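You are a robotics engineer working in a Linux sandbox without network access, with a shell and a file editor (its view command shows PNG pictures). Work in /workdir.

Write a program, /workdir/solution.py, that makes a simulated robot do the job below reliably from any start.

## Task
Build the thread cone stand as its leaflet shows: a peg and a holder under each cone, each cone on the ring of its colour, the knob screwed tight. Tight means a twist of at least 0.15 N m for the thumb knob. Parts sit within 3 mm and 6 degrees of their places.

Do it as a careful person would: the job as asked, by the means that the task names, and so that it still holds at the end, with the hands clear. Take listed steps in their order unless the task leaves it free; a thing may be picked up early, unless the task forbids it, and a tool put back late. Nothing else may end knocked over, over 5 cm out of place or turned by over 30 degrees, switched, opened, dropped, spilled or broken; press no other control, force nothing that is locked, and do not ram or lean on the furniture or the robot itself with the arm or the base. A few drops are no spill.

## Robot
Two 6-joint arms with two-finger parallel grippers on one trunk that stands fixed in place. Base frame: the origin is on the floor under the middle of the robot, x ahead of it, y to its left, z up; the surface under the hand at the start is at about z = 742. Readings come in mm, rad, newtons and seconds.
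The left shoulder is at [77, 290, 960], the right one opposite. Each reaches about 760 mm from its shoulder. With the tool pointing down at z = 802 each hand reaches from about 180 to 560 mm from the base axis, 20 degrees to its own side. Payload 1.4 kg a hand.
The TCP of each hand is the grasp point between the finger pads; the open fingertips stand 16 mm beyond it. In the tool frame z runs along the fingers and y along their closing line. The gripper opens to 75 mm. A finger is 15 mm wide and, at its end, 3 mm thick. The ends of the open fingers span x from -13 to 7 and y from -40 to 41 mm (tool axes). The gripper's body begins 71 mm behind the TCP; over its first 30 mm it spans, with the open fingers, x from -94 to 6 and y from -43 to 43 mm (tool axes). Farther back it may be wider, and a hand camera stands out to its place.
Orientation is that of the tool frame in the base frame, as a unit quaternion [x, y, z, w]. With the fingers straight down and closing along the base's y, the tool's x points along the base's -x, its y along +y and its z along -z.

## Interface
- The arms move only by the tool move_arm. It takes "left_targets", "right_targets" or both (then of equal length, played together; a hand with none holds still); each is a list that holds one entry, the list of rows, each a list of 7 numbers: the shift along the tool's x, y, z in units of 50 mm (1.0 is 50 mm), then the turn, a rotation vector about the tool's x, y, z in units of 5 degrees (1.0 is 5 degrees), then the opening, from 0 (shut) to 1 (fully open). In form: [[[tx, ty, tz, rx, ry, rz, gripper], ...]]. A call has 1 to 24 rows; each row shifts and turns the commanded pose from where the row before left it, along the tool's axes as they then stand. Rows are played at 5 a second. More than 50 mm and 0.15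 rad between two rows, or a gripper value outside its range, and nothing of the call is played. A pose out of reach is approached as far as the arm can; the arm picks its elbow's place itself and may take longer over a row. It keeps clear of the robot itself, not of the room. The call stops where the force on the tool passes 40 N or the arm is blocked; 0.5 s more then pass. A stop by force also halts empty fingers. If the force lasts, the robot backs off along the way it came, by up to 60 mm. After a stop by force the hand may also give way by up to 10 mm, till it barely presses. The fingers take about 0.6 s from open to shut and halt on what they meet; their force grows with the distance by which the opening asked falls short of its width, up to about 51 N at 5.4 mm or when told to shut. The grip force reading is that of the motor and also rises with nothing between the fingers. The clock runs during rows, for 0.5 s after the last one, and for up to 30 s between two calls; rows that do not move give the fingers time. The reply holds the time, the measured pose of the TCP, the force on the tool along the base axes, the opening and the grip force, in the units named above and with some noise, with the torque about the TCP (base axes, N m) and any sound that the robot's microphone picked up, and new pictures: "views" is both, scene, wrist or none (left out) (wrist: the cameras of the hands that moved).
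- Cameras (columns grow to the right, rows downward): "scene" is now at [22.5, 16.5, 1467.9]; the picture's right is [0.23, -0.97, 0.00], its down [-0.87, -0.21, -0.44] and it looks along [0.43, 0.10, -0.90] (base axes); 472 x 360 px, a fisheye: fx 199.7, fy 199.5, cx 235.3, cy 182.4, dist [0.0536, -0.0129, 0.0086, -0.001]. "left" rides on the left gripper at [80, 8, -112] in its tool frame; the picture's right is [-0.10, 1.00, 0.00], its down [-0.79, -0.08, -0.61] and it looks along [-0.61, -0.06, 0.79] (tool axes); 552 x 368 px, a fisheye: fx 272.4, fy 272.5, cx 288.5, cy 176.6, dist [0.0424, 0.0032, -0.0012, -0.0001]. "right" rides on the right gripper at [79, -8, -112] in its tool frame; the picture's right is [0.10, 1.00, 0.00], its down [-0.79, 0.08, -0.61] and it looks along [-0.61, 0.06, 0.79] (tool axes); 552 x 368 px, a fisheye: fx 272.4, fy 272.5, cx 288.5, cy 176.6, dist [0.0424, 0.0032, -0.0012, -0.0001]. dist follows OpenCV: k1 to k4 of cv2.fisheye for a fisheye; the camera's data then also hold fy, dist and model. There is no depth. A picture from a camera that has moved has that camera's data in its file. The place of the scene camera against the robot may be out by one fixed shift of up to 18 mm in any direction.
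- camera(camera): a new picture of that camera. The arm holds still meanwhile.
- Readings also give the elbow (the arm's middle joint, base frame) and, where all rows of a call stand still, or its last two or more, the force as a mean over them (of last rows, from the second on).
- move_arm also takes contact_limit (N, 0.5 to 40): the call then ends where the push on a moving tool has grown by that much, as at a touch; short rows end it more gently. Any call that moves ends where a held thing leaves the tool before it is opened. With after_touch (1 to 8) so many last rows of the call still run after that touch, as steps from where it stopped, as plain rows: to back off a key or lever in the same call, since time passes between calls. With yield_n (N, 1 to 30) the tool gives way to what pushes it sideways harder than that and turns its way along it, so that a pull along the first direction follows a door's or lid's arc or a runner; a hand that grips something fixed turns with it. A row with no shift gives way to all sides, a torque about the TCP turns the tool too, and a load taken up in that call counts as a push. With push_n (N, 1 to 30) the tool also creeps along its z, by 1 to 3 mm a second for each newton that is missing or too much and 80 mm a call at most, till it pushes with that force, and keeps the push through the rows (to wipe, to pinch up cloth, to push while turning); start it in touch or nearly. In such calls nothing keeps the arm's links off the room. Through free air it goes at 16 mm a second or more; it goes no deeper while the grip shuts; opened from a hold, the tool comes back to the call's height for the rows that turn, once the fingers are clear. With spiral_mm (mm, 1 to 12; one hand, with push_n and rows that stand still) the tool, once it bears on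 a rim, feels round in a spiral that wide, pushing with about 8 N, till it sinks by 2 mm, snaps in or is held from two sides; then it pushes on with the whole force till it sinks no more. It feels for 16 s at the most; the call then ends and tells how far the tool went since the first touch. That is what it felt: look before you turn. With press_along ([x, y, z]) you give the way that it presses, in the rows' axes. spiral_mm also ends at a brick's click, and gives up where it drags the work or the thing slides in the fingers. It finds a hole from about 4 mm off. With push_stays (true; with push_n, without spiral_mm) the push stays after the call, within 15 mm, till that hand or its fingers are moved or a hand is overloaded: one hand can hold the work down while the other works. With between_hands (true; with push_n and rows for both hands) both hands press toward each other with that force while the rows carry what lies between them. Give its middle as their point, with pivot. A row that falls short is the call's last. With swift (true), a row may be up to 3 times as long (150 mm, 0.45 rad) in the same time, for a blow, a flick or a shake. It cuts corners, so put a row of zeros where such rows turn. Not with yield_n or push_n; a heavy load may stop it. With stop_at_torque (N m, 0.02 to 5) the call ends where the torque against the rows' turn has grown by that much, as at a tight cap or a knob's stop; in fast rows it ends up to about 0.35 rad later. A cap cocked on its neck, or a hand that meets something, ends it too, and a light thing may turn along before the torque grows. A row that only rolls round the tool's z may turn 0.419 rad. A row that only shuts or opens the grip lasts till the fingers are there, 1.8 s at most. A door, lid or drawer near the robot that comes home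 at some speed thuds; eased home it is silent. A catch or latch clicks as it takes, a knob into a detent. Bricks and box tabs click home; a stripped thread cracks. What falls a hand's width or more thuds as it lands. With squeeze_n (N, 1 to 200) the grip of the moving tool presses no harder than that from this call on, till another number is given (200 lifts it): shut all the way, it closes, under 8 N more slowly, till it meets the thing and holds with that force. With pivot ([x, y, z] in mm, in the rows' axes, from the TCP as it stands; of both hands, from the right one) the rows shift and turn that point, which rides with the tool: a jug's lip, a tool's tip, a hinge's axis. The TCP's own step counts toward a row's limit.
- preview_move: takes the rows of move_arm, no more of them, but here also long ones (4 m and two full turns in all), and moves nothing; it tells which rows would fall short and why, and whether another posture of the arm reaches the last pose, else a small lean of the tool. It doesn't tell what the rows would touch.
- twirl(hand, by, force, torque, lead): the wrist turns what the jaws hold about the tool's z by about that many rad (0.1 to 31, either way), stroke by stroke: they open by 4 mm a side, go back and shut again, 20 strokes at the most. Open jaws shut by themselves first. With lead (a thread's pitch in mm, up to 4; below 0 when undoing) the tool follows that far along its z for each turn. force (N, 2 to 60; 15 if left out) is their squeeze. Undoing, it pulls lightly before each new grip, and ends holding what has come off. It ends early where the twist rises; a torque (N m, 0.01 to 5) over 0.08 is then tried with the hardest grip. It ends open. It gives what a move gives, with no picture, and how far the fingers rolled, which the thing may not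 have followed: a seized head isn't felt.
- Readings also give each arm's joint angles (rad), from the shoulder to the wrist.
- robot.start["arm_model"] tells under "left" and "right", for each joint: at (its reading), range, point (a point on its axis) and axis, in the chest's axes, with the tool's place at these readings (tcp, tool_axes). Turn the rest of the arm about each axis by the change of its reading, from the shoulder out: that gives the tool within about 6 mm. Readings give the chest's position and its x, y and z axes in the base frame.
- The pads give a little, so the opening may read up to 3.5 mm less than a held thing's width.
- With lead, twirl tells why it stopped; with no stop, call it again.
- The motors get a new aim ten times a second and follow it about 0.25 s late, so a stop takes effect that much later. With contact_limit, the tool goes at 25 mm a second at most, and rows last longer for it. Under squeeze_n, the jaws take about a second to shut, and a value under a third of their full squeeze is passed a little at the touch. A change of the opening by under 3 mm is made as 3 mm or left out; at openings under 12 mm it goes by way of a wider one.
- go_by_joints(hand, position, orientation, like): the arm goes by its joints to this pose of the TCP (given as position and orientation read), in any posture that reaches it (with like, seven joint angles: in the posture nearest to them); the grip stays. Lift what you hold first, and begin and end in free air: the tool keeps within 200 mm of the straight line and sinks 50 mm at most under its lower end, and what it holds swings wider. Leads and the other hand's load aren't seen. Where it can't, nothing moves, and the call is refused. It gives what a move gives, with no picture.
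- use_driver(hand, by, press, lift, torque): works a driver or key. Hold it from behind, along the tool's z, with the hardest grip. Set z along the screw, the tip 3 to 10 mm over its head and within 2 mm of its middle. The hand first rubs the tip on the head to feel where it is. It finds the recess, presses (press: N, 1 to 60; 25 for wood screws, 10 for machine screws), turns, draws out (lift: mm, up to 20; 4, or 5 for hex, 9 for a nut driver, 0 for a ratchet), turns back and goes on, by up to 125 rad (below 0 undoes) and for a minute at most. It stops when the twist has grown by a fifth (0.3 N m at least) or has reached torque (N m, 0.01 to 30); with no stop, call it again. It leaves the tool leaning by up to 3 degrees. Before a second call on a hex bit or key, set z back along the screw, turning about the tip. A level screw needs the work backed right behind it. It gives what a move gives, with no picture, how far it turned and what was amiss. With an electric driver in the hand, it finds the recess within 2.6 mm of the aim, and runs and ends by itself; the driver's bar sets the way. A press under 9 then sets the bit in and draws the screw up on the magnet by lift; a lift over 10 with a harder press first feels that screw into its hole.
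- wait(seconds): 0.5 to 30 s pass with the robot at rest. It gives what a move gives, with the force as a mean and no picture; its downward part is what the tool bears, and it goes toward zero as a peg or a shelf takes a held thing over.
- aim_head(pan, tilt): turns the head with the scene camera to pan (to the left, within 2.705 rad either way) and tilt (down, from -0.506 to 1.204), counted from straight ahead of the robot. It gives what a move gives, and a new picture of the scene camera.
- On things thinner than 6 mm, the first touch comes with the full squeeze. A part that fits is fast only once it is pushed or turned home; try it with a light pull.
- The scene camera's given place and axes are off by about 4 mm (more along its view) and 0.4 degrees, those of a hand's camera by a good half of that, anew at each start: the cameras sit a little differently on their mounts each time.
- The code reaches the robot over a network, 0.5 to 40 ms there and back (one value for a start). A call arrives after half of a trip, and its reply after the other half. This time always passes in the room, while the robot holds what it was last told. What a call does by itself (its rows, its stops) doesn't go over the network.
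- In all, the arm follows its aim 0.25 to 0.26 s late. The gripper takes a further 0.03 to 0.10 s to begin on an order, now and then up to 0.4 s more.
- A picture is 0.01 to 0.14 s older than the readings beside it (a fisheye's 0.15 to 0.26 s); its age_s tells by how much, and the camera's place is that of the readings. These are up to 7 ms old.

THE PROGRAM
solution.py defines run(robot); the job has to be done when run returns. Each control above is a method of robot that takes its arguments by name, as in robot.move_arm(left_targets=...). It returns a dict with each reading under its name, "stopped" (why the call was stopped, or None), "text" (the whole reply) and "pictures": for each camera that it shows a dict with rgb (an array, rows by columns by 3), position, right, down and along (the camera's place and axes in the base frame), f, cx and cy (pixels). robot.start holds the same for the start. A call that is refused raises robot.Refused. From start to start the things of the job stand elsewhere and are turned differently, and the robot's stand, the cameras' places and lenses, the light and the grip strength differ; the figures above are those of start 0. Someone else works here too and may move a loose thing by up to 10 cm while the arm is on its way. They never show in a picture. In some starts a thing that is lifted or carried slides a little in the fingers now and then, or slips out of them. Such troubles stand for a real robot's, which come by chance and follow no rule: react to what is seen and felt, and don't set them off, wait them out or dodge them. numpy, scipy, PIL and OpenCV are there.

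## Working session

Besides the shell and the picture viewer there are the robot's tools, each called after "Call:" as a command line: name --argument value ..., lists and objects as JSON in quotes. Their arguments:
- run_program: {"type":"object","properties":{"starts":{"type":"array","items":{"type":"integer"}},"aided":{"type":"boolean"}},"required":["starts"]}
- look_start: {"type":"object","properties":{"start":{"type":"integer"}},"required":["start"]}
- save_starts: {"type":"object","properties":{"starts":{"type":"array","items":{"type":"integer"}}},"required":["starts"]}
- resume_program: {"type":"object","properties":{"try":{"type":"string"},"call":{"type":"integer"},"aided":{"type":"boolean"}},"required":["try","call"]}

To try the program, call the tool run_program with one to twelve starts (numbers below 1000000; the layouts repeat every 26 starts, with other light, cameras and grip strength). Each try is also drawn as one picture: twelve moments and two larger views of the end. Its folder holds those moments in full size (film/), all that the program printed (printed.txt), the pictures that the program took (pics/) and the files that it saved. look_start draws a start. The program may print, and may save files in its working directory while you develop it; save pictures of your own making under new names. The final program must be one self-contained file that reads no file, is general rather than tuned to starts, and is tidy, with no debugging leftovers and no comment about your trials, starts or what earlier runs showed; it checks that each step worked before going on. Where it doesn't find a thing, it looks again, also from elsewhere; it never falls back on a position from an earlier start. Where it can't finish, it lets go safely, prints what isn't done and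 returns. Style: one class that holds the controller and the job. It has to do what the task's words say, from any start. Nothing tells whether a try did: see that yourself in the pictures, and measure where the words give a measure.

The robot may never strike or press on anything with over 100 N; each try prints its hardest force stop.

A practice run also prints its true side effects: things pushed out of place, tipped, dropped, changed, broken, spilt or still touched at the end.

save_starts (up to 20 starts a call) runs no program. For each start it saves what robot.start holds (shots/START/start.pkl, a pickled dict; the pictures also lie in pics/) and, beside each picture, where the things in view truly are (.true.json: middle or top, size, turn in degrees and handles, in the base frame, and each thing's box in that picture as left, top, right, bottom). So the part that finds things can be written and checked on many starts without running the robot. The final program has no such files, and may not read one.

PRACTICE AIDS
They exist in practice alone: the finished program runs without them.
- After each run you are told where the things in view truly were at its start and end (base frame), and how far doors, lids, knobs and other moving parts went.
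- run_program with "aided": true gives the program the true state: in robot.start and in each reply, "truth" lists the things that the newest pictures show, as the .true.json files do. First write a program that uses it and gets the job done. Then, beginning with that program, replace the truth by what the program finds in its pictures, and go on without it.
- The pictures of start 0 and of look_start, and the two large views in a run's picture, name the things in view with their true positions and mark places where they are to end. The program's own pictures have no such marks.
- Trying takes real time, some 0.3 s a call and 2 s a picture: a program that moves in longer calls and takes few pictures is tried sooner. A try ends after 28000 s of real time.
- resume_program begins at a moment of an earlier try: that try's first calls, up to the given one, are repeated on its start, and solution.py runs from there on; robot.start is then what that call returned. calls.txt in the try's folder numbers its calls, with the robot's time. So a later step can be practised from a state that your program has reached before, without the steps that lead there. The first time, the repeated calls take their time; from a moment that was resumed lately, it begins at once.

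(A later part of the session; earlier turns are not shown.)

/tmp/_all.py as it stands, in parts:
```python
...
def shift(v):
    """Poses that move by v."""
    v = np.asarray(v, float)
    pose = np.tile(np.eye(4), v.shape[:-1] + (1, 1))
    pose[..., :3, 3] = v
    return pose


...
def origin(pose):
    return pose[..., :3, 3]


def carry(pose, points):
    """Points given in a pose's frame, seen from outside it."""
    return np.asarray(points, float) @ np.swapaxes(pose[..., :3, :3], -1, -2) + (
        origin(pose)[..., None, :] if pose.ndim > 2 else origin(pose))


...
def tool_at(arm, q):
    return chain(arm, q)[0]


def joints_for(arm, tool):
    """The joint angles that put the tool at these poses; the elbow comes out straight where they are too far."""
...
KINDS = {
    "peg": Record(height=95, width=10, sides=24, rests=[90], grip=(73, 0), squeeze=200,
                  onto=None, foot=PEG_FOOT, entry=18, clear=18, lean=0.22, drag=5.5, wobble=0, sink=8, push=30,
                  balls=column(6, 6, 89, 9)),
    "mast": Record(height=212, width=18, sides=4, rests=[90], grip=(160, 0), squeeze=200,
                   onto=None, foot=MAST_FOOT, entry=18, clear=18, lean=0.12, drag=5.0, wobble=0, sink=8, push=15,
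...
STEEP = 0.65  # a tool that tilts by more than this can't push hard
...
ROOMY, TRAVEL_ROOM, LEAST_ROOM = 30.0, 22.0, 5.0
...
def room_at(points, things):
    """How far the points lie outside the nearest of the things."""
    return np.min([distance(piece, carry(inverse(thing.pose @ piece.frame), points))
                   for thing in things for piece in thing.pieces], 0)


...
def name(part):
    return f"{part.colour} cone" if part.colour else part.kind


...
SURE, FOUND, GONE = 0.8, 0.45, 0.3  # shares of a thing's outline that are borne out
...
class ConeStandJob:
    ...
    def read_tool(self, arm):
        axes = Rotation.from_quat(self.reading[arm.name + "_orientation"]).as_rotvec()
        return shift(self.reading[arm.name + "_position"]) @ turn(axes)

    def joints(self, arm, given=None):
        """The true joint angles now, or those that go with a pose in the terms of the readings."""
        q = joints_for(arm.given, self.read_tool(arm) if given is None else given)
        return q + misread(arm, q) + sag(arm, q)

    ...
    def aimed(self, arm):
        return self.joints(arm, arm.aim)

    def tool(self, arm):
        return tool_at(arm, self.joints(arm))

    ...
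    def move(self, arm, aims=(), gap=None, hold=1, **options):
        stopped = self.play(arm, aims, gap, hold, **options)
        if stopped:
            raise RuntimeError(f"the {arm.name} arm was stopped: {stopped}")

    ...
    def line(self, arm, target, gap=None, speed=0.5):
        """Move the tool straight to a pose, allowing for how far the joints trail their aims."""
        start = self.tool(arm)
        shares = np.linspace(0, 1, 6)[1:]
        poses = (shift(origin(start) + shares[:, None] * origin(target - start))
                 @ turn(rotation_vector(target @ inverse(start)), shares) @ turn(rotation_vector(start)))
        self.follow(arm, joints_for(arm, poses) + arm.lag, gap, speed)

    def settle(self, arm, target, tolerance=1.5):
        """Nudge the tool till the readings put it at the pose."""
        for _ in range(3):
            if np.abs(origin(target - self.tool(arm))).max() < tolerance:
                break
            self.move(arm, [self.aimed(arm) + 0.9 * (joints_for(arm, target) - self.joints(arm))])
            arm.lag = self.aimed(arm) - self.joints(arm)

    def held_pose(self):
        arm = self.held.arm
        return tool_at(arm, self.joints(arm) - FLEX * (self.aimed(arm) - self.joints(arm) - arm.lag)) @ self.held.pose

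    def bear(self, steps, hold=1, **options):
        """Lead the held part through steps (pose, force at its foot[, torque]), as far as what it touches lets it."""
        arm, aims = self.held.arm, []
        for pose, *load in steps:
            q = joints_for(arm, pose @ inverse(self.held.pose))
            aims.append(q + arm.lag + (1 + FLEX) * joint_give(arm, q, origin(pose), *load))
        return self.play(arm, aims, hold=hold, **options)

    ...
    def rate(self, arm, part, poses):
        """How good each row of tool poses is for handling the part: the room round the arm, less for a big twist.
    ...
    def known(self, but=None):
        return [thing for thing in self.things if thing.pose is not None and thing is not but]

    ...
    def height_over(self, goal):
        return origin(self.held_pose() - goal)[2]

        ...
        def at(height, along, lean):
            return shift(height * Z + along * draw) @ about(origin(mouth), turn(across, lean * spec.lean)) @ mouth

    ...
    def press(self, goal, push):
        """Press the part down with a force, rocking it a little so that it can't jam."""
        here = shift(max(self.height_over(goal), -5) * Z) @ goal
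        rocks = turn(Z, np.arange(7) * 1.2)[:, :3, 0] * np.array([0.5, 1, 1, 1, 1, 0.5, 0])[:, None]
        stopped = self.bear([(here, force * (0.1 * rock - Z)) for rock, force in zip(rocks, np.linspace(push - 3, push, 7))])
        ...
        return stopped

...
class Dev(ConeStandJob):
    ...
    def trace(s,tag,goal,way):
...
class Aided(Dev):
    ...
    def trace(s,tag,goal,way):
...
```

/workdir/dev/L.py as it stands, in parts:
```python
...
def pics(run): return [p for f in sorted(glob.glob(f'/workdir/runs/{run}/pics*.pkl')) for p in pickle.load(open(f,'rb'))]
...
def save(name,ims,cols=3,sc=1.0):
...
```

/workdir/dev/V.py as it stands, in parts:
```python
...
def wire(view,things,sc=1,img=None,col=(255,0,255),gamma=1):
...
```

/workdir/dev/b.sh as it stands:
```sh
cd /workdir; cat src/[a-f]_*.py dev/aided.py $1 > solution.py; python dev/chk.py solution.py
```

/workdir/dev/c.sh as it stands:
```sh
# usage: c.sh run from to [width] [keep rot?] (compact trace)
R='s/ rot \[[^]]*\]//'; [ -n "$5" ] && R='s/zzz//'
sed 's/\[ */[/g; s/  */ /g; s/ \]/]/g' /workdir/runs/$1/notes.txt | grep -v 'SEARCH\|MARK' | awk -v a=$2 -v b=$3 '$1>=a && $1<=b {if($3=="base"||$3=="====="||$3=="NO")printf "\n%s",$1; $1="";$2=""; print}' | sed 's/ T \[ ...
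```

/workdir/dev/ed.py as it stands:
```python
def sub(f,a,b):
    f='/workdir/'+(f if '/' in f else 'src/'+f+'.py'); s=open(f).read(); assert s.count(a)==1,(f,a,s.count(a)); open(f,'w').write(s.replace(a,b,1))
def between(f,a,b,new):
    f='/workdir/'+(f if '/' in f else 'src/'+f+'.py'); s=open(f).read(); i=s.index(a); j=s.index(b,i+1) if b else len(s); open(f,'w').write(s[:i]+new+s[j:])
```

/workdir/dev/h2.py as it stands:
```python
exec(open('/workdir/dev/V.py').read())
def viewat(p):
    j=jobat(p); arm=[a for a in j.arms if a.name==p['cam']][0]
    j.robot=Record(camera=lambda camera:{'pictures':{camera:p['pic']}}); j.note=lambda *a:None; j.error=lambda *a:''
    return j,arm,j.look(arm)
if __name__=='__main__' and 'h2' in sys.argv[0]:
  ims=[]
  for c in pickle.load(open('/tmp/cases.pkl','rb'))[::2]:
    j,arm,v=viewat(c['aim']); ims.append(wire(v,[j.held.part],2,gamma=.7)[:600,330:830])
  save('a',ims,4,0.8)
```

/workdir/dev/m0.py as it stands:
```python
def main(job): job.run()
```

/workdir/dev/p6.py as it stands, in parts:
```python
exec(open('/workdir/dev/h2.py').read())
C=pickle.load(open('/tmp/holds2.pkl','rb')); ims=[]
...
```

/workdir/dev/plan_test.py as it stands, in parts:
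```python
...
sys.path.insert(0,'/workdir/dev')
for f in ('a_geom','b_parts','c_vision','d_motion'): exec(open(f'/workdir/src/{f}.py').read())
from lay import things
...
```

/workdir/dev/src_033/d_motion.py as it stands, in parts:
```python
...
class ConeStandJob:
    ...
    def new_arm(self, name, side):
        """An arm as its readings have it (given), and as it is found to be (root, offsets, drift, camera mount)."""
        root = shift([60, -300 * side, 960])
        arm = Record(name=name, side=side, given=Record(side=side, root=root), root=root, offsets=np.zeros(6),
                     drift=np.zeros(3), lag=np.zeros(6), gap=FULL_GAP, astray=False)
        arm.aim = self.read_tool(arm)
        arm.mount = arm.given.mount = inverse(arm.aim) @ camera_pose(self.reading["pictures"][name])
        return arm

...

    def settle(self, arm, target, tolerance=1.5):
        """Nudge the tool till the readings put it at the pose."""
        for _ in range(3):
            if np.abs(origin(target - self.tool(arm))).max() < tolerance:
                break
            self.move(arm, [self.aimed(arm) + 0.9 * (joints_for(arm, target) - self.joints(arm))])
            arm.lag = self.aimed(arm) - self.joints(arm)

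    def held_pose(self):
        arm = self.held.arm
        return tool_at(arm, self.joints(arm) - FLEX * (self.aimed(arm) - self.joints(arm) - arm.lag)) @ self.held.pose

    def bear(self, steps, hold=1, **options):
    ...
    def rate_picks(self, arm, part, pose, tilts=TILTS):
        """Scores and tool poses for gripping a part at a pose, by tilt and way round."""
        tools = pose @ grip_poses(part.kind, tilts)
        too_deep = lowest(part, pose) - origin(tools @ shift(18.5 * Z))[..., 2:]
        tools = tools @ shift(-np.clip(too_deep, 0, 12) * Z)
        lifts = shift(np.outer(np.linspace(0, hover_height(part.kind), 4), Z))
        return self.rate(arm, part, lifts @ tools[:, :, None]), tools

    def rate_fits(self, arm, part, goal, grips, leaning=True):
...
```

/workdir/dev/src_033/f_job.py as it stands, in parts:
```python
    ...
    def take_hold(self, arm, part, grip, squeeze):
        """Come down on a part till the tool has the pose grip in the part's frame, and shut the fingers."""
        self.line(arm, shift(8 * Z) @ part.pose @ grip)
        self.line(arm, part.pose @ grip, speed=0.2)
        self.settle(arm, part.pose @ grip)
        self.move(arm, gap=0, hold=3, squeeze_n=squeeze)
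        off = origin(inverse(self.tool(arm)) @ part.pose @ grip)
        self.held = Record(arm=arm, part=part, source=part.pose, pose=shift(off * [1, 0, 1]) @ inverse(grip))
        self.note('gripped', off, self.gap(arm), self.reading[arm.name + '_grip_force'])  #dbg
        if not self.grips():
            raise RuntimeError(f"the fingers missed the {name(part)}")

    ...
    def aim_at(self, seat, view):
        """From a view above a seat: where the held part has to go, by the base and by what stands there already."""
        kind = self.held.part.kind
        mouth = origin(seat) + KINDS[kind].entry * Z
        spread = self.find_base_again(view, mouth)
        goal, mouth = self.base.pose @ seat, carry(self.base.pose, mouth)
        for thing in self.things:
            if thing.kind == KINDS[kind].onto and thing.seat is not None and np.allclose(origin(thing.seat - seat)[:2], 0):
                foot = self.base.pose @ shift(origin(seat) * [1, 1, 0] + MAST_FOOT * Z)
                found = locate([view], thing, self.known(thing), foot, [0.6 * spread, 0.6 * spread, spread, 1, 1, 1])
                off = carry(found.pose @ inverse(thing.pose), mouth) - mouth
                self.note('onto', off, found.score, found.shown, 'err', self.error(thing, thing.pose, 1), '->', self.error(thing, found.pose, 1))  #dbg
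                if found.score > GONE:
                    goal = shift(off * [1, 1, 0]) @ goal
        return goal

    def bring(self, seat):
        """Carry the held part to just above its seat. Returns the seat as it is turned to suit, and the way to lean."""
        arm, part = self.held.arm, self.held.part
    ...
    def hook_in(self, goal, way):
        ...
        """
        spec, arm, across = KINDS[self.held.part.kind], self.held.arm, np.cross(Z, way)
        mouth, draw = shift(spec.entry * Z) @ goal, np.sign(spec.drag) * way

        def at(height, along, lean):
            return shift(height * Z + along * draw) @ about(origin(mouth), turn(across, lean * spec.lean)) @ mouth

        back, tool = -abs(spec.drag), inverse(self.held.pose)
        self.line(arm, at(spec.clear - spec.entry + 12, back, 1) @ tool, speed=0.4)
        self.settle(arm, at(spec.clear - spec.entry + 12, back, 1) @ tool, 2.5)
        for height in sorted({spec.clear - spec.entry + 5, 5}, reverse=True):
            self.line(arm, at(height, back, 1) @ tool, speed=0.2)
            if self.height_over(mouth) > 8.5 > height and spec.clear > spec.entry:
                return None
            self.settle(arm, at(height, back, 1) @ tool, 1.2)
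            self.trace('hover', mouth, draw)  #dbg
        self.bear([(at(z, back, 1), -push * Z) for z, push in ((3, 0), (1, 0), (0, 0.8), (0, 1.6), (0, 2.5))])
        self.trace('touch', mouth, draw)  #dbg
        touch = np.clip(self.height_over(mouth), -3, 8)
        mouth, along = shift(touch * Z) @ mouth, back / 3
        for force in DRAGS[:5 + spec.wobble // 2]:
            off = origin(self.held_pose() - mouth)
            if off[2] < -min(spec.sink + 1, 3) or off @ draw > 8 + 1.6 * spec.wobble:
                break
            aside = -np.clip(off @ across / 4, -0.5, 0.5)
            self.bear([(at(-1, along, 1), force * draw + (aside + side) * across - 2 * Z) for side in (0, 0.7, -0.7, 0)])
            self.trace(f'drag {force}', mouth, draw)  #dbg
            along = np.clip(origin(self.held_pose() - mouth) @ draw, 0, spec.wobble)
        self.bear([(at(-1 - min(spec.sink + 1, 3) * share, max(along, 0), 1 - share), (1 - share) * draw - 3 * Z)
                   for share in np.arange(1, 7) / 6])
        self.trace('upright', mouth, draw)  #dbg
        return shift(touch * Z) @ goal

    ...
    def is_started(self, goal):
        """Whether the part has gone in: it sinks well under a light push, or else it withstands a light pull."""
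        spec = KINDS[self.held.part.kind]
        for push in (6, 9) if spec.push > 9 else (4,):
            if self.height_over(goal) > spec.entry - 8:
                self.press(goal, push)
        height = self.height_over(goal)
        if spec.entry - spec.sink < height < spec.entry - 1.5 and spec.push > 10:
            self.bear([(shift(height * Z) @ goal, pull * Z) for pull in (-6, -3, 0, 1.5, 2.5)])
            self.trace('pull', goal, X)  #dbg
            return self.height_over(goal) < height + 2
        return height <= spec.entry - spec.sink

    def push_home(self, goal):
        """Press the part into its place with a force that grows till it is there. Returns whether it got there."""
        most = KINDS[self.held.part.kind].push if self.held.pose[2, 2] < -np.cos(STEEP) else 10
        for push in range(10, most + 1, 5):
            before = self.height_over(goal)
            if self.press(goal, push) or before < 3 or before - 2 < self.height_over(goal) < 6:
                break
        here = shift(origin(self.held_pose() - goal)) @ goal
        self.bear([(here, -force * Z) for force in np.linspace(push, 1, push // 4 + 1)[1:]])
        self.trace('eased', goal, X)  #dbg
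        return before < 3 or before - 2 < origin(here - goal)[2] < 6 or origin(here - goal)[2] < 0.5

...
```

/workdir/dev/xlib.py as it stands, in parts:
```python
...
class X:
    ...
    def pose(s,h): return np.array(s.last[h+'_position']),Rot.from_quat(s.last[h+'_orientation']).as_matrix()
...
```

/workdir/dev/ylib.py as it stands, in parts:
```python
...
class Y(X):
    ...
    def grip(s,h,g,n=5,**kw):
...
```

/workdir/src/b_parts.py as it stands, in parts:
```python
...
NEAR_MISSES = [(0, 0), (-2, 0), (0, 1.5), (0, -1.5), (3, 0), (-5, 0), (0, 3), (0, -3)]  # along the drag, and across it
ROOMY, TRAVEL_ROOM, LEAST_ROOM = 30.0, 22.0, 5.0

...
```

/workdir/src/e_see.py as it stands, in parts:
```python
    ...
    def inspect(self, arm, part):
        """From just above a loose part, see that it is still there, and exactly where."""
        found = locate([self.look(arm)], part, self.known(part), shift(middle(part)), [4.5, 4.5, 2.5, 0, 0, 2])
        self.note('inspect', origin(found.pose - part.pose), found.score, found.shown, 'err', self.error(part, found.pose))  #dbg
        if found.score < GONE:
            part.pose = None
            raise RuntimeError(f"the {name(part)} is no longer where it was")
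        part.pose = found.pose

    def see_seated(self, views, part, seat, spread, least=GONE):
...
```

View /workdir/v/a.png

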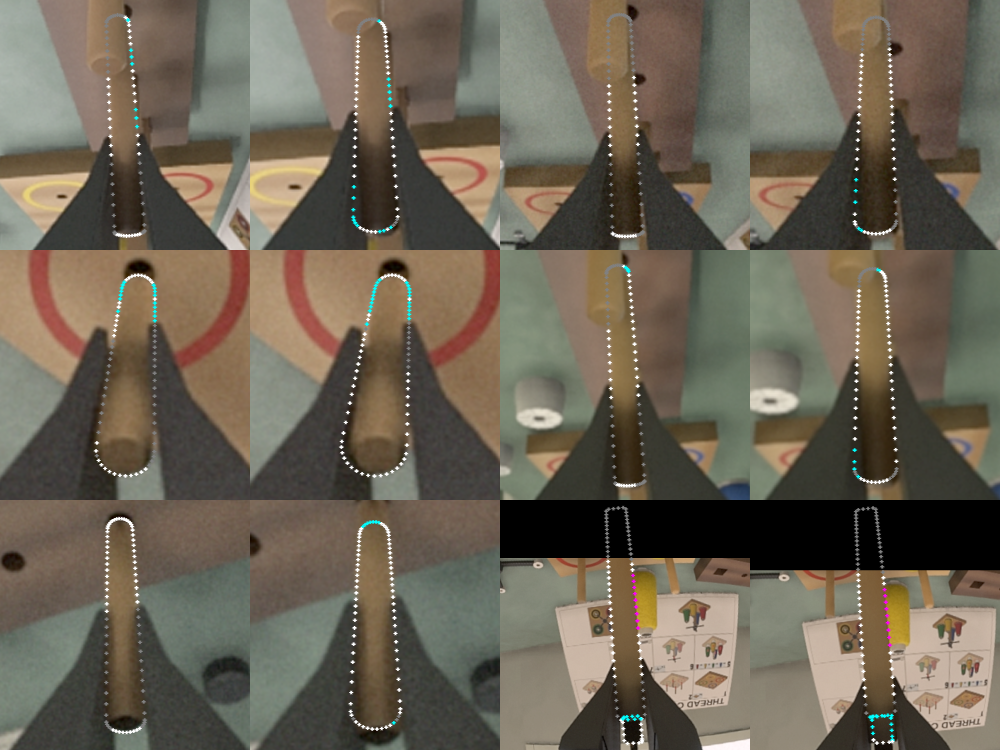

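```bash
cd /workdir; cat > /tmp/e.py <<'E'
exec(open('/workdir/dev/ed.py').read())
sub('d_motion','''                arm.aim = self.read_tool(arm)
                return self.reading["stopped"]''','''                arm.aim, arm.lag = self.read_tool(arm), np.zeros(6)
                return self.reading["stopped"]''')
between('d_motion','    def settle(','    def held_pose','''    def settle(self, arm, target, tolerance=1.5):
        """Nudge the tool till the readings put it at the pose. Returns False if something holds it up."""
        for _ in range(3):
            if np.abs(origin(target - self.tool(arm))).max() < tolerance:
                return True
            aim = self.aimed(arm) + 0.9 * (joints_for(arm, target) - self.joints(arm))
            if origin(target - tool_at(arm, aim))[2] < MOST_LAG:
                self.move(arm, [aim])
                arm.lag = self.aimed(arm) - self.joints(arm)
        return origin(self.tool(arm) - target)[2] < 4

''')
sub('b_parts','ROOMY, TRAVEL_ROOM','MOST_LAG = 16  # an aim that has to lie this far under its target is pressing on something\nROOMY, TRAVEL_ROOM')
sub('d_motion','''        return self.rate(arm, part, lifts @ tools[:, :, None]), tools
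''','''        scores = self.rate(arm, part, lifts @ tools[:, :, None])
        sights = np.linspace(origin(lifts[-1] @ tools[scores > 0] @ arm.mount), carry(pose, KINDS[part.kind].grip[0] * Z), 12)
        scores[scores > 0] *= np.where(room_at(sights[:-1], self.known(part)).min(0) > 0, 1, 0.4)
        return scores, tools
''')
sub('d_motion','by tilt and way round."""\n        tools = pose','by tilt and way round; less where it is hidden."""\n        tools = pose')
sub('e_see','''        if found.score < GONE:
            part.pose = None
            raise RuntimeError(f"the {name(part)} is no longer where it was")
        part.pose = found.pose
''','''        if found.score > GONE:
            part.pose = found.pose
        elif found.shown > 0.25:
            part.pose = None
            raise RuntimeError(f"the {name(part)} is no longer where it was")
''')
sub('f_job','''        self.settle(arm, part.pose @ grip)
''','''        if not self.settle(arm, part.pose @ grip):
            raise RuntimeError(f"the fingers were held up on their way to the {name(part)}")
''')
between('f_job','        self.line(arm, at(spec.clear - spec.entry + 12','        self.trace(\'touch\'','''        for height, speed, tolerance in sorted({(spec.clear - spec.entry + 12, 0.4, 2.5), (spec.clear - spec.entry + 5, 0.2, 1.2),
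                                                (5, 0.2, 1.2)}, reverse=True):
            self.line(arm, at(height, back, 1) @ tool, speed=speed)
            on_screw = self.height_over(mouth) > 8.5 > height and spec.clear > spec.entry
            if on_screw or not self.settle(arm, at(height, back, 1) @ tool, tolerance):
                return None
            if speed < 0.3: self.trace('hover', mouth, draw)  #dbg
        if self.bear([(at(z, back, 1), -push * Z) for z, push in ((3, 0), (1, 0), (0, 0.8), (0, 1.6), (0, 2.5))]):
            return None
''')
sub('f_job','''            if off[2] < -min(spec.sink + 1, 3) or off @ draw > 8 + 1.6 * spec.wobble:
                break
''','''            if off[2] < -min(spec.sink + 1, 3) or off @ draw > 8 + 1.6 * spec.wobble or self.reading["stopped"]:
                break
''')
sub('f_job','''        height = self.height_over(goal)
        if spec.entry - spec.sink <''','''        *aside, height = origin(self.held_pose() - goal)
        if np.hypot(*aside) > 12 + spec.wobble:
            return False
        if spec.entry - spec.sink <''')
between('f_job','        most = KINDS[self.held.part.kind].push if','        here = shift(origin(self.held_pose() - goal)) @ goal','''        firm = KINDS[self.held.part.kind].push
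        least, most = firm - 10 * (self.held.part.tries == 1), firm + 5 if self.held.pose[2, 2] < -np.cos(STEEP) else 10
        for push in range(10, most + 1, 5):
            before = self.height_over(goal)
            if self.press(goal, push) or push >= least and before < 3 and before - self.height_over(goal) < 2:
                break
''')
E
python /tmp/e.py; sh dev/b.sh dev/m0.py; sh dev/c.sh 033_start114 452 520 90 | cut -c1-1200; grep -h 'gripped' runs/03[123]*/notes.txt | sed 's/.*\[//; s/\].*//' | awk '{print int($3)}' | sort -n | uniq -c | tr '\n' ';'
```

```text
unused edge_marks
unused time

452 NO BASE 0.00 0.04; VERIFY cross 0.00 [-1.6 0.5 -0.1] 0.90 0.96 true [0 -0 -0] tilt 0 base [465 -16 753] -17;
452 ===== knob left 30.00 40.70 [641.5 280.5 742] None; inspect [0.3 1.8 -0.4] 0.94 1.00 err [2.4 1 -0.9] tilt 0/0; gripped [0.4 -0.7 0.2] 28.70 55.60; hold [0.7 -0.1 0.8] [-0 -0.1 0] 0.89 0.81 err [2.9 2 -0.9] tilt 0.4/1 -> [3.7 1.9 -0.2] ; bring knob 31.28 [-0.9 0.3 0]; hold [-0.2 -0.2 0.1] [0 -0.1 0] 0.92 0.80 err [1.7 0 -0.8] tilt 0.5/1 -> [1.5 -0 -0.7] t;
462 NO BASE 0.00 0.03; onto [-0.3 0.7 0.5] 0.87 0.75 err [0 -0 0] tilt 0/0 -> [-0.3 0.7 0.5] tilt 0/0; hover [-1.9 -0.7 4.7]; touch [-2.4 1 -0.6] F [-4.5 3.3 0]; drag 0.8 [2.5 -1 0.2]; drag 1.2 [7.5 2.6 0.2]; drag 1.6 [11.1 -1.3 0.1]; drag 2 [11.9 1.8 0.2]; drag 2.2 [15.5 -2 2.6]; drag 2.2 [15.7 5.1 2.2]; drag 2.2 [16.2 -2.5 1.8]; drag 2.2 [15.9 6.2 2.3]; upright [7.2 0.5 -0.3]; push 4 [0.8 -0.2 8.9] F [-1.7 1.1 4.2]; MISSED; hold [0.1 0.2 -0.1] [-0 -0 0] 0.95 0.81 err [1 -0.1 -1.6] tilt 0.1/5 -> [1.2 0 -1.6] til;
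478 NO BASE 0.00 0.03; onto [-0.7 0.3 -0.3] 0.87 0.78 err [0 -0 0] tilt 0/0 -> [-0.7 0.3 -0.3] tilt 0.1/0; hover [-2.1 0.2 4]; touch [-2.4 0.1 -0.8] F [-0.1 0 2.9]; drag 0.8 [1.6 0.4 0.1]; drag 1.2 [5.7 0.3 0.1]; drag 1.6 [10 -0.6 -0.1]; drag 2 [11.8 -0.5 0]; drag 2.2 [12 0.1 0.2]; drag 2.2 [12.1 -1.1 0]; drag 2.2 [11.8 0.9 0.2]; drag 2.2 [12.9 -1 0.1]; upright [8.3 -0.9 0.9]; push 4 [0.1 -0.9 10.3] F [4.6 -4.3 6.8]; MISSED; hold [0.1 -0.1 -0.1] [-0 -0 0] 0.94 0.81 err [1.1 0.5 -0.9] tilt 0.4/5 -> [1.2 0.4 -1] t;
496 NO BASE 0.00 0.03; onto [-0.5 0.9 0] 0.85 0.78 err [0 -0 0] tilt 0/0 -> [-0.5 0.9 0] tilt 0/0; hover [-1 0.1 6.1]; touch [-2.9 -0.7 -0.4] F [0.9 -0.4 2.7]; drag 0.8 [1.8 1.6 0]; drag 1.2 [5.6 -2.3 0]; drag 1.6 [11.1 0.8 0.4]; drag 2 [11.1 -1.4 -0.1]; drag 2.2 [12.2 1.7 0.3]; drag 2.2 [11.7 -1.3 0]; drag 2.2 [12.3 1.9 -0]; drag 2.2 [13.7 -2.5 -0.1]; upright [10.7 -1 -3.1]; push 4 [5.1 -2.9 6.2] F [1.7 -0.8 3.8]; turned [2 -4.5 5.8] F [-0.4 -0.1 2.8];
517 NO BASE 0.00 0.00; VERIFY knob 5.82 [-1.2 1.8 7.5] 0.92 1.00 true [0 -0 6.5] tilt 0 base [465 -16 753] -170; VERIFY knob 5.82 [-1.3 2.1 7.8] 0.92 1.00 true [0 -0 6.5] tilt 0 base [465 -16 753] -170;
517 ===== FINISH knob right 35.00 65.79;
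      1 -4;      2 -3;     11 -2;     66 -1;    139 0;     11 1;      4 2;
```

```bash
cd /workdir; sed -i 's/return origin(self.tool(arm) - target)\[2\] < 4/return origin(self.tool(arm) - target)[2] < 5/' src/d_motion.py; sh dev/b.sh dev/m0.py; cat dev/pl.sh; cat dev/plan.py | cut -c1-220
```

```text
unused time
unused edge_marks
cd /workdir; python dev/plan.py "range(0,13)" "$1" > /tmp/p1.txt 2>&1 & python dev/plan.py "range(13,26)" "$1" > /tmp/p2.txt 2>&1; wait
cat /tmp/p1.txt /tmp/p2.txt | sed -E 's/ (pe|ho|co|ma|cr|kn)[LR]-?[0-9]+\b([^[(]|$)/\2/g; s/ (pe|ho|co|ma|cr|kn)[LR]-?[0-9]+\b([^[(]|$)/\2/g; s/ F[LR][0-9]+\/(29|3[0-3])//g'
exec(open('/workdir/dev/V.py').read())
if len(sys.argv)>2: exec(sys.argv[2])
class P(ConeStandJob):
    def note(s,*a):
        if a[0]=='=====': s.o.append(f"{a[1].split()[-1][:2]}{a[2][0].upper()}{a[3]:.0f}"+(f"[{a[4]:.0f}]" if a[4]<5 else ""))
        if a[0]=='===== FINISH': s.o.append(f'F{a[2][0].upper()}{a[3]:.0f}/{a[4]:.0f}')
        if a[0]=='RELAY': s.o.append(f"RELAY-{a[1][:3]}{a[-1]:.0f}")
    def pick(s,arm,part,grip):
        lifts = shift(np.outer(np.linspace(0, hover_height(part.kind), 4), Z))
        r=s.clearance(arm,joints_for(arm,lifts@part.pose@grip),open_gap(part.kind),ignore=[part]).min()
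        if r<15: s.o[-1]+=f"({r:.0f})"
        s.held=Record(arm=arm,part=part,pose=inverse(grip))
    def fit(s,seat):
        s.held.part.seat=seat; s.held.part.home=not(s.held.part.kind=='knob' or s.held.part.kind=='peg' and s.held.pose[2,2]>-.8); s.set_base(s.base.pose); s.held=None
    def hover_over(s,arm,part,grip): part.home=True; raise KeyError
    def finish(s,part):
        try: ConeStandJob.finish(s,part)
        except KeyError: pass
    def set_down(s,spot,rest): s.held.part.pose=rest; s.held=None
def mk(n,cls=P):
    st=pickle.load(open(f'/workdir/shots/{n}/start.pkl','rb')); j=cls(Record(start=st)); j.o=[]
    T=tthings(laythings(n)); j.base=[t for t in T if t.kind=='base'][0]; j.table=j.base.pose[2,3]
    if not any(t.kind=='rack' for t in T): T.append(new_thing('rack',[t for t in T if t.kind=='mast'][0].pose@shift([-100,0,-6])))
    j.rack=[t for t in T if t.kind=='rack'][0]
    j.leaflet.pose=shift([-8,-5,j.table-742])@pickle.load(open('/workdir/dev/leaflets.pkl','rb'))[n]
    j.things=[j.trunk,j.leaflet]+T; return j
if 'plan' in sys.argv[0]:
 for n in eval(sys.argv[1]):
    j=mk(n)
    try:
        k=0
        while j.undone() and k<50: j.next_step(); k+=1
    except RuntimeError as e: j.o.append(str(e))
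    print(n,*j.o,flush=True)
```

```bash
cd /workdir; time sh dev/pl.sh pass
```

```text
0 peL-10 hoL35 coR-20 FL20/83
1 peL50(10) hoR45 hoL50(7) RELAY-gre0 FR30/67
2 hoR45 coR60 RELAY-red0 FR35/45
3 peR0 hoR20(11) coR10 knR45(10) FR30/81
4 peL10 hoR20(11) coR-10 RELAY-blu0 FR30/71
5 RELAY-hol0(8) peL50(9) hoR20 coR20 crR10 FR20/78
6 peL50(9) hoL-20 coR20 crR20 FR30/76
7 RELAY-kno0(12) peL50 hoL-20(14) coR35 FR35/75
8 peL60 hoR20(11) hoR0(11) coR10 RELAY-blu0 FR20/83
9 peL35(12) hoL50(7) coR10 knR20 FR35/80
10 peL50 hoR45 coR30 FR35/66
11 RELAY-hol0(12) hoL45 coR20 crR-20 FL30/76
12 hoR45 hoR45[-57] coR60 FL30/67
13 peL10 hoR45 coR35 FL30/76
14 peL50(9) hoL45 coR10 crR0 FR0/107
15 peL-10(7) hoL-20 coL-20 knL30 FL35/61
16 peL-10 hoR45(15) coR60 crR35 FL35/75
17 peL35(14) maL30 hoR40(12) coR-20 knL20 FL30/67
18 hoR-20 coR50 RELAY-gre0 FL35/70
19 hoL45 coL60 crR30 FR30/67
20 peL50(10) hoL45 coR45 crL20 FL35/75
21 peL20 hoL40 coL65(11) crL30 FR35/71
22 peL-10 hoR30(11) coL20 crR30 knL-10(13) FL20/78
23 hoL45 coL65(14) crR10 FR30/81
24 hoL45 hoR50(7) coR30 FR20/78
25 peL-10 hoR45 coR40 FL30/76
real	1m50.699s
user	3m22.440s
sys	0m6.201s
```

Call:
run_program --starts '[104,111,115,117,118,119,120,121]' --aided true

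```text
start 104: the program ran to its end; ended at 1269 s after 648 calls; force stops 0; side effects: none; picture: runs/034_start104/film.png
truly, at the start (base frame, mm): cone stand base middle [362.0, 84.0, 755.0], turned -97.0 degrees; spool peg middle [369.0, 466.0, 795.0], turned -80.0 degrees; cone holder middle [269.0, 301.0, 756.0], turned -167.0 degrees; red thread cone middle [519.0, -235.0, 799.0], turned 61.0 degrees; spool peg middle [379.0, 417.0, 795.0], turned -80.0 degrees; cone holder middle [210.0, 400.0, 756.0], turned 34.0 degrees; yellow thread cone middle [380.0, -95.0, 799.0], turned -81.0 degrees; spool peg middle [388.0, 368.0, 795.0], turned -80.0 degrees; cone holder middle [260.0, -116.0, 756.0], turned -171.0 degrees; green thread cone middle [712.0, -79.0, 799.0], turned -104.0 degrees; spool peg middle [397.0, 319.0, 795.0], turned -80.0 degrees; cone holder middle [488.0, 326.0, 756.0], turned 90.0 degrees; blue thread cone middle [522.0, -133.0, 799.0], turned -25.0 degrees; square mast middle [406.0, 270.0, 854.0], turned -80.0 degrees; thread guide cross middle [355.0, -245.0, 751.0], turned -42.0 degrees; thumb knob middle [507.0, 261.0, 751.0], turned -138.0 degrees
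truly, at the end (base frame, mm): cone stand base middle [362.0, 84.0, 755.0], turned -97.0 degrees; cone holder middle [304.0, 38.0, 782.0], turned -180.0 degrees; red thread cone middle [317.0, 140.0, 825.0], turned -59.0 degrees; yellow thread cone middle [302.0, 38.0, 825.0], turned -59.0 degrees; green thread cone middle [408.0, 26.0, 825.0], turned -3.0 degrees; spool peg middle [304.0, 38.0, 797.0], turned -172.0 degrees; blue thread cone middle [420.0, 130.0, 825.0], turned -89.0 degrees; square mast middle [362.0, 84.0, 856.0], turned -97.0 degrees; thread guide cross middle [362.0, 84.0, 944.0], turned -4.0 degrees; thumb knob middle [362.0, 84.0, 962.0], turned -119.0 degrees; peg holder middle [387.0, 366.0, 755.0], turned -79.0 degrees
Looking again, because the red cone is no longer where it was.
The stand is built.

start 111: the program ran to its end; ended at 1320 s after 687 calls; force stops 0; side effects: none; picture: runs/034_start111/film.png
truly, at the start (base frame, mm): cone stand base middle [357.0, -13.0, 758.0], turned -78.0 degrees; spool peg middle [358.0, 346.0, 799.0], turned -78.0 degrees; cone holder middle [556.0, 20.0, 759.0], turned -102.0 degrees; red thread cone middle [442.0, -281.0, 802.0], turned 133.0 degrees; spool peg middle [369.0, 297.0, 799.0], turned -78.0 degrees; cone holder middle [483.0, 187.0, 759.0], turned -46.0 degrees; yellow thread cone middle [538.0, -368.0, 802.0], turned 4.0 degrees; spool peg middle [379.0, 248.0, 799.0], turned -78.0 degrees; cone holder middle [215.0, 298.0, 759.0], turned 138.0 degrees; green thread cone middle [335.0, -373.0, 802.0], turned -89.0 degrees; spool peg middle [390.0, 199.0, 799.0], turned -78.0 degrees; cone holder middle [498.0, 298.0, 759.0], turned 154.0 degrees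; blue thread cone middle [556.0, -147.0, 802.0], turned -160.0 degrees; square mast middle [401.0, 151.0, 857.0], turned -78.0 degrees; thread guide cross middle [297.0, -218.0, 754.0], turned 101.0 degrees; thumb knob middle [189.0, 41.0, 755.0], turned -12.0 degrees
truly, at the end (base frame, mm): cone stand base middle [357.0, -13.0, 758.0], turned -78.0 degrees; spool peg middle [397.0, 49.0, 801.0], turned -177.0 degrees; cone holder middle [317.0, -74.0, 785.0], turned -121.0 degrees; red thread cone middle [294.0, 27.0, 828.0], turned -125.0 degrees; spool peg middle [317.0, -74.0, 801.0], turned -123.0 degrees; cone holder middle [295.0, 27.0, 785.0], turned -4.0 degrees; yellow thread cone middle [316.0, -75.0, 828.0], turned 55.0 degrees; spool peg middle [419.0, -53.0, 801.0], turned -46.0 degrees; cone holder middle [419.0, -53.0, 785.0], turned 155.0 degrees; green thread cone middle [419.0, -54.0, 828.0], turned -62.0 degrees; spool peg middle [295.0, 27.0, 801.0], turned -60.0 degrees; cone holder middle [397.0, 49.0, 785.0], turned 112.0 degrees; blue thread cone middle [397.0, 48.0, 828.0], turned -148.0 degrees; square mast middle [357.0, -13.0, 859.0], turned -170.0 degrees; thread guide cross middle [357.0, -13.0, 947.0], turned 10.0 degrees; thumb knob middle [357.0, -13.0, 966.0], turned 54.0 degrees
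Looking again, because the holder is no longer where it was.
The stand is built.

start 115: the program ran to its end; ended at 1621 s after 794 calls; force stops 0; side effects: none; picture: runs/034_start115/film.png
truly, at the start (base frame, mm): cone stand base middle [361.0, 4.0, 753.0], turned -100.0 degrees; spool peg middle [479.0, 349.0, 793.0], turned -93.0 degrees; cone holder middle [199.0, -25.0, 754.0], turned -135.0 degrees; red thread cone middle [414.0, -310.0, 797.0], turned -95.0 degrees; spool peg middle [477.0, 299.0, 793.0], turned -93.0 degrees; cone holder middle [378.0, 456.0, 754.0], turned 133.0 degrees; yellow thread cone middle [419.0, -182.0, 797.0], turned -81.0 degrees; spool peg middle [475.0, 249.0, 793.0], turned -93.0 degrees; cone holder middle [508.0, -90.0, 754.0], turned -33.0 degrees; green thread cone middle [326.0, -207.0, 797.0], turned -96.0 degrees; spool peg middle [473.0, 199.0, 793.0], turned -93.0 degrees; cone holder middle [253.0, 391.0, 754.0], turned -140.0 degrees; blue thread cone middle [516.0, -307.0, 797.0], turned -15.0 degrees; square mast middle [470.0, 149.0, 852.0], turned -93.0 degrees; thread guide cross middle [205.0, -199.0, 749.0], turned -7.0 degrees; thumb knob middle [388.0, 278.0, 749.0], turned 45.0 degrees
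truly, at the end (base frame, mm): cone stand base middle [361.0, 4.0, 753.0], turned -100.0 degrees; red thread cone middle [317.0, 63.0, 823.0], turned -24.0 degrees; yellow thread cone middle [300.0, -40.0, 823.0], turned -61.0 degrees; green thread cone middle [403.0, -55.0, 823.0], turned -128.0 degrees; blue thread cone middle [420.0, 46.0, 823.0], turned 43.0 degrees; square mast middle [360.0, 4.0, 854.0], turned -99.0 degrees; thread guide cross middle [192.0, -198.0, 749.0], turned -8.0 degrees; thumb knob middle [388.0, 278.0, 749.0], turned 45.0 degrees
Looking again, because the holder is no longer where it was.
Looking again, because the base is no longer where it was.
Looking again, because the base is no longer where it was.
Looking again, because the base is no longer where it was.
Looking again, because the base is no longer where it was.
Looking again, because the base is no longer where it was.
Looking again, because the base is no longer where it was.
Looking again, because the base is no longer where it was.
Looking again, because the base is no longer where it was.
Looking again, because the base is no longer where it was.
Not in place: cross, knob

start 117: the program ran to its end; ended at 1653 s after 851 calls; force stops 0; side effects: none; picture: runs/034_start117/film.png
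truly, at the start (base frame, mm): cone stand base middle [379.0, 25.0, 762.0], turned -167.0 degrees; spool peg middle [458.0, 524.0, 803.0], turned -81.0 degrees; cone holder middle [298.0, 300.0, 763.0], turned 5.0 degrees; red thread cone middle [555.0, 104.0, 806.0], turned 145.0 degrees; spool peg middle [466.0, 475.0, 803.0], turned -81.0 degrees; cone holder middle [396.0, 234.0, 763.0], turned -124.0 degrees; yellow thread cone middle [696.0, -178.0, 806.0], turned -168.0 degrees; spool peg middle [474.0, 425.0, 803.0], turned -81.0 degrees; cone holder middle [557.0, 266.0, 763.0], turned 11.0 degrees; green thread cone middle [537.0, -127.0, 806.0], turned 104.0 degrees; spool peg middle [482.0, 376.0, 803.0], turned -81.0 degrees; cone holder middle [254.0, 459.0, 763.0], turned 40.0 degrees; blue thread cone middle [616.0, -68.0, 806.0], turned -82.0 degrees; square mast middle [490.0, 327.0, 861.0], turned -81.0 degrees; thread guide cross middle [380.0, -184.0, 758.0], turned -164.0 degrees; thumb knob middle [349.0, 372.0, 759.0], turned 50.0 degrees
truly, at the end (base frame, mm): cone stand base middle [379.0, 25.0, 762.0], turned -167.0 degrees; red thread cone middle [417.0, 88.0, 832.0], turned -36.0 degrees; yellow thread cone middle [316.0, 65.0, 832.0], turned -131.0 degrees; green thread cone middle [340.0, -37.0, 832.0], turned 141.0 degrees; blue thread cone middle [442.0, -13.0, 832.0], turned 10.0 degrees; square mast middle [379.0, 25.0, 863.0], turned -169.0 degrees; thread guide cross middle [379.0, 25.0, 951.0], turned -173.0 degrees; thumb knob middle [379.0, 25.0, 970.0], turned 32.0 degrees
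Looking again, because the left arm was stopped: stopped in row 7 (left hand): the held thing left the tool; the commanded pose is now the measured one.
Looking again, because the left arm was stopped: stopped in row 5 (left hand): the held thing left the tool; the commanded pose is now the measured one.
Looking again, because the cross did not go in.
The stand is built.

start 118: the simulator could not run this start; take another

start 119: the program ran to its end; ended at 1419 s after 725 calls; force stops 0; side effects: none; picture: runs/034_start119/film.png
truly, at the start (base frame, mm): cone stand base middle [503.0, 52.0, 745.0], turned -176.0 degrees; spool peg middle [427.0, 408.0, 785.0], turned -78.0 degrees; cone holder middle [316.0, 235.0, 746.0], turned -133.0 degrees; red thread cone middle [300.0, -56.0, 789.0], turned 39.0 degrees; spool peg middle [438.0, 359.0, 785.0], turned -78.0 degrees; cone holder middle [321.0, 161.0, 746.0], turned -100.0 degrees; yellow thread cone middle [285.0, 52.0, 789.0], turned -166.0 degrees; spool peg middle [449.0, 310.0, 785.0], turned -78.0 degrees; cone holder middle [671.0, 302.0, 746.0], turned -160.0 degrees; green thread cone middle [586.0, -113.0, 789.0], turned -132.0 degrees; spool peg middle [459.0, 261.0, 785.0], turned -78.0 degrees; cone holder middle [271.0, 453.0, 746.0], turned 79.0 degrees; blue thread cone middle [569.0, -225.0, 789.0], turned 161.0 degrees; square mast middle [470.0, 212.0, 844.0], turned -78.0 degrees; thread guide cross middle [397.0, -215.0, 741.0], turned -135.0 degrees; thumb knob middle [318.0, 351.0, 741.0], turned -48.0 degrees
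truly, at the end (base frame, mm): cone stand base middle [503.0, 52.0, 745.0], turned -176.0 degrees; red thread cone middle [551.0, 107.0, 815.0], turned 109.0 degrees; yellow thread cone middle [446.0, 101.0, 815.0], turned -144.0 degrees; green thread cone middle [454.0, -5.0, 815.0], turned -115.0 degrees; blue thread cone middle [557.0, 2.0, 815.0], turned 153.0 degrees; square mast middle [503.0, 51.0, 846.0], turned -87.0 degrees; thread guide cross middle [503.0, 51.0, 934.0], turned -90.0 degrees; thumb knob middle [503.0, 51.0, 952.0], turned -96.0 degrees
Looking again, because the right arm was stopped: stopped in row 5 (right hand): the held thing left the tool; the commanded pose is now the measured one.
The stand is built.

start 120: the simulator could not run this start; take another

start 121: the simulator could not run this start; take another
```

```bash
cd /workdir; python dev/o.py '034*'
```

```text
104 56:peL10 86:peL10 118:peL0~~~~ 151:peL-10(V3/-0 s0.64) 183:maL10 210:hoL-20 233:hoL20 261:hoL45 293:hoR45! 342:blL45 364:grR60!! 402:reR-20(I0.00) [405 the red cone is no longer where it was] 427:reR-20 450:yeR35 471:crL35~ 496:knL10 525:FknL20
111 54:RELAY-kno 71:peL20(V-3/0 s0.98) 102:peL0 133:peL10 162:peL50 191:FpeL10(V-0/12 s0.58) 207:maL20(V-4/0 s0.90) 230:hoL-10 253:hoL45 281:hoR35 315:hoL30(I0.00) [318 the holder is no longer where it was] 339:hoL40! 389:grR10 410:blR20 430:yeR35 449:reR10 468:crR20 494:knR20(V8/6 s0.80)(V8/6 s0.79) 525:FknR20
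115 54:RELAY-hol 72:peL0 98:peL50 122:FpeR10 141:peL0~ 168:peL10~ 202:maL20 231:hoL45 253:hoR45(I0.08) [258 the holder is no longer where it was] 279:hoR-10 306:hoL45 329:hoR40 360:blR20 380:grR10 401:reR10 423:yeR35 443:crR-20 [453 the base is no longer where it was] 484:crR-20 [495 the base is no longer where it was] 525:crR-20 [536 the base is no longer where it was] 566:crR-20 [578 the base is no longer where it was] 608:crR-20 [619 the base is no longer where it was] 649:crR-20 [660 the base is no longer where it was] 690:crR-20~ [701 the base is no longer where it was] 731:crR-20 [742 the base is no longer where it was] 772:crR-20 [783 the base is no longer where it was] END:cone[-50,-54,83]t0
117 54:peL20 84:peL0~ 113:peL0(V-6/0 s0.96) 139:FpeR10 157:peL10 189:maL20(V-3/0 s0.91) 212:hoR45 238:hoL45 264:hoR45 291:hoL40 323:blR50 344:reL35 [352 the left arm was stopped: stopped in row 7 (left hand): the ] [353 the left arm was stopped: stopped in row 5 (left hand): the ] 378:grR35 400:yeR60(I0.37) 421:RELAY-red 440:reL10 459:crR20!!!!!!!! [618 the cross did not go in] 647:crR20(V-4/0 s0.58) 672:knL20 705:FknL30
118 54:peL30(V-2/0 s0.96) 92:peL50 116:peL20~ 143:FpeL10(V-6/12 s0.67)(V24/12 s0.73)(V20/12 s0.91) 160:FpeL10(V-8/12 s0.69)(V26/12 s0.74)(V16/12 s0.85)(V18/12 s0.89) 177:FpeL10(V-4/12 s0.58)(V22/12 s0.73)(V19/10 s0.90) 195:peL20 226:maR30(V-3/-0 s0.80) 253:hoL40 277:hoR-20 305:hoL-20!!!
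119 54:peL30 83:peL-10 115:peL10 144:peL10(V-2/0 s0.93) 171:maL30! 206:hoL-20 233:hoR50 266:hoR40 295:hoL40 329:blR60 [338 the right arm was stopped: stopped in row 5 (right hand): th] 363:reL-20 387:grR35 409:yeL35 428:RELAY-blu 445:RELAY-blu 464:blR60 486:crL35 515:knL30 545:FknL35 END:cone[-50,54,83]t0
120 54:peL20 88:peL10! 135:peL10 169:peL50 200:FpeL10(V8/12 s0.91) 217:maL20(V-3/0 s0.87) 241:hoR45 270:hoL45 296:hoR45 326:hoL40(I0.03) [330 the holder is no longer where it was] 351:hoR45 380:grR60 399:blL50
121 54:peL35~ 88:peL30 121:peL20 150:peL0 183:maL30 210:hoL-20(V4/-0 s0.94) 237:hoR40 266:hoL45 294:hoR45 321:reL60 346:blR-20 371:yeL40 394:grR35(I0.19) [397 the green cone is no longer where it was]
```

```bash
cd /workdir; sh dev/c.sh 034_start115 443 464 110 | tail -n +3 | cut -c1-700; sh dev/c.sh 034_start117 344 356 130 | tail -n +3| cut -c1-900;  sh dev/c.sh 034_start119 329 342 130 | tail -n +3| cut -c1-700; rm -f v/a.png; cat > dev/p3.py <<'E'
exec(open('/workdir/dev/h2.py').read())
ims=[]
for a in sys.argv[1:]:
  run,ns=a.split(':'); run=os.path.basename(glob.glob('/workdir/runs/'+run.replace('_','_start'))[0])
  for p in pics(run):
    if p['n'] in eval(ns+','):
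      j,arm,v=viewat(p); im=wire(v,j.known(),1,gamma=.7); cv2.putText(im,f"{run[9:]} {p['n']}",(3,14),0,.5,(255,255,0)); ims.append(im)
save('a',ims,2)
E
python dev/p3.py 034_115:453 034_117:469,489,351
```

```text
443 ===== cross right -20.00 37.86 [204.6 -209.9 742] None; inspect [-0.4 -0.6 0.5] 0.79 0.62 err [0.6 0 0.9] tilt 0/0; gripped [0.2 -0.7 -0.2] 27.30 54.20; hold [-0.2 0.2 0.1] [0 0 0] 0.73 0.43 err [0.7 0.2 0.1] tilt 0.4/1 -> [0.5 0.5 0.3] tilt 0.4/1 gap 27.30; bring cross 28.50 [-1 0.2 0]; hold [-0.1 0.1 0.6] [-0 0.1 0.1] 0.85 0.60 err [0.7 1 0.2] tilt 0.3/0 -> [0.8 0.9 0.8] tilt 0.3/0 gap 27.30;
453 NO BASE 0.07 0.45;
453 NO BASE 0.12 0.45; TROUBLE the base is no longer where it was; set down [0.3 -0.7 0.3] F [-1.3 1 5.8];
344 ===== red cone left 35.00 39.83 [578.6 109 742] red; inspect [-0.8 1.4 -0.9] 0.70 0.73 err [-1.2 1.6 -0.5] tilt 0/0; gripped [-1.7 -0.2 -1.8] 44.50 19.60; TEXT ['stopped in row 7 (left hand): the held thing left the tool; the commanded pose is now the measured one']; TROUBLE the left arm was stopped: stopped in row 7 (left hand): the held thing left the tool; the commanded pose is now the meas; TEXT ['stopped in row 5 (left hand): the held thing left the tool; the commanded pose is now the measured one']; TROUBLE the left arm was stopped: stopped in row 5 (left hand): the held thing left the tool; the commanded pose is now the meas;
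329 ===== blue cone right 60.00 35.52 [566.8 -244.1 742] blue; inspect [0.7 4.2 -0.3] 0.69 0.55 err [3.5 1.4 -0.7] tilt 0/0; gripped [-2.2 -0.6 0.3] 43.30 16.20; hold [-0.6 0.3 0.4] [0.2 0.1 0] 0.85 0.85 err [4.2 1.3 -0.4] tilt 1.7/1 -> [3.6 1.6 0] tilt 1.7/1 gap 43.30; bring blue cone 28.49 [0.2 1 -0]; TEXT ['stopped in row 5 (right hand): the held thing left the tool; the commanded pose is now the measured one']; TROUBLE the right arm was stopped: stopped in row 5 (right hand): the held thing left the tool; the commanded pose is now the me;
```

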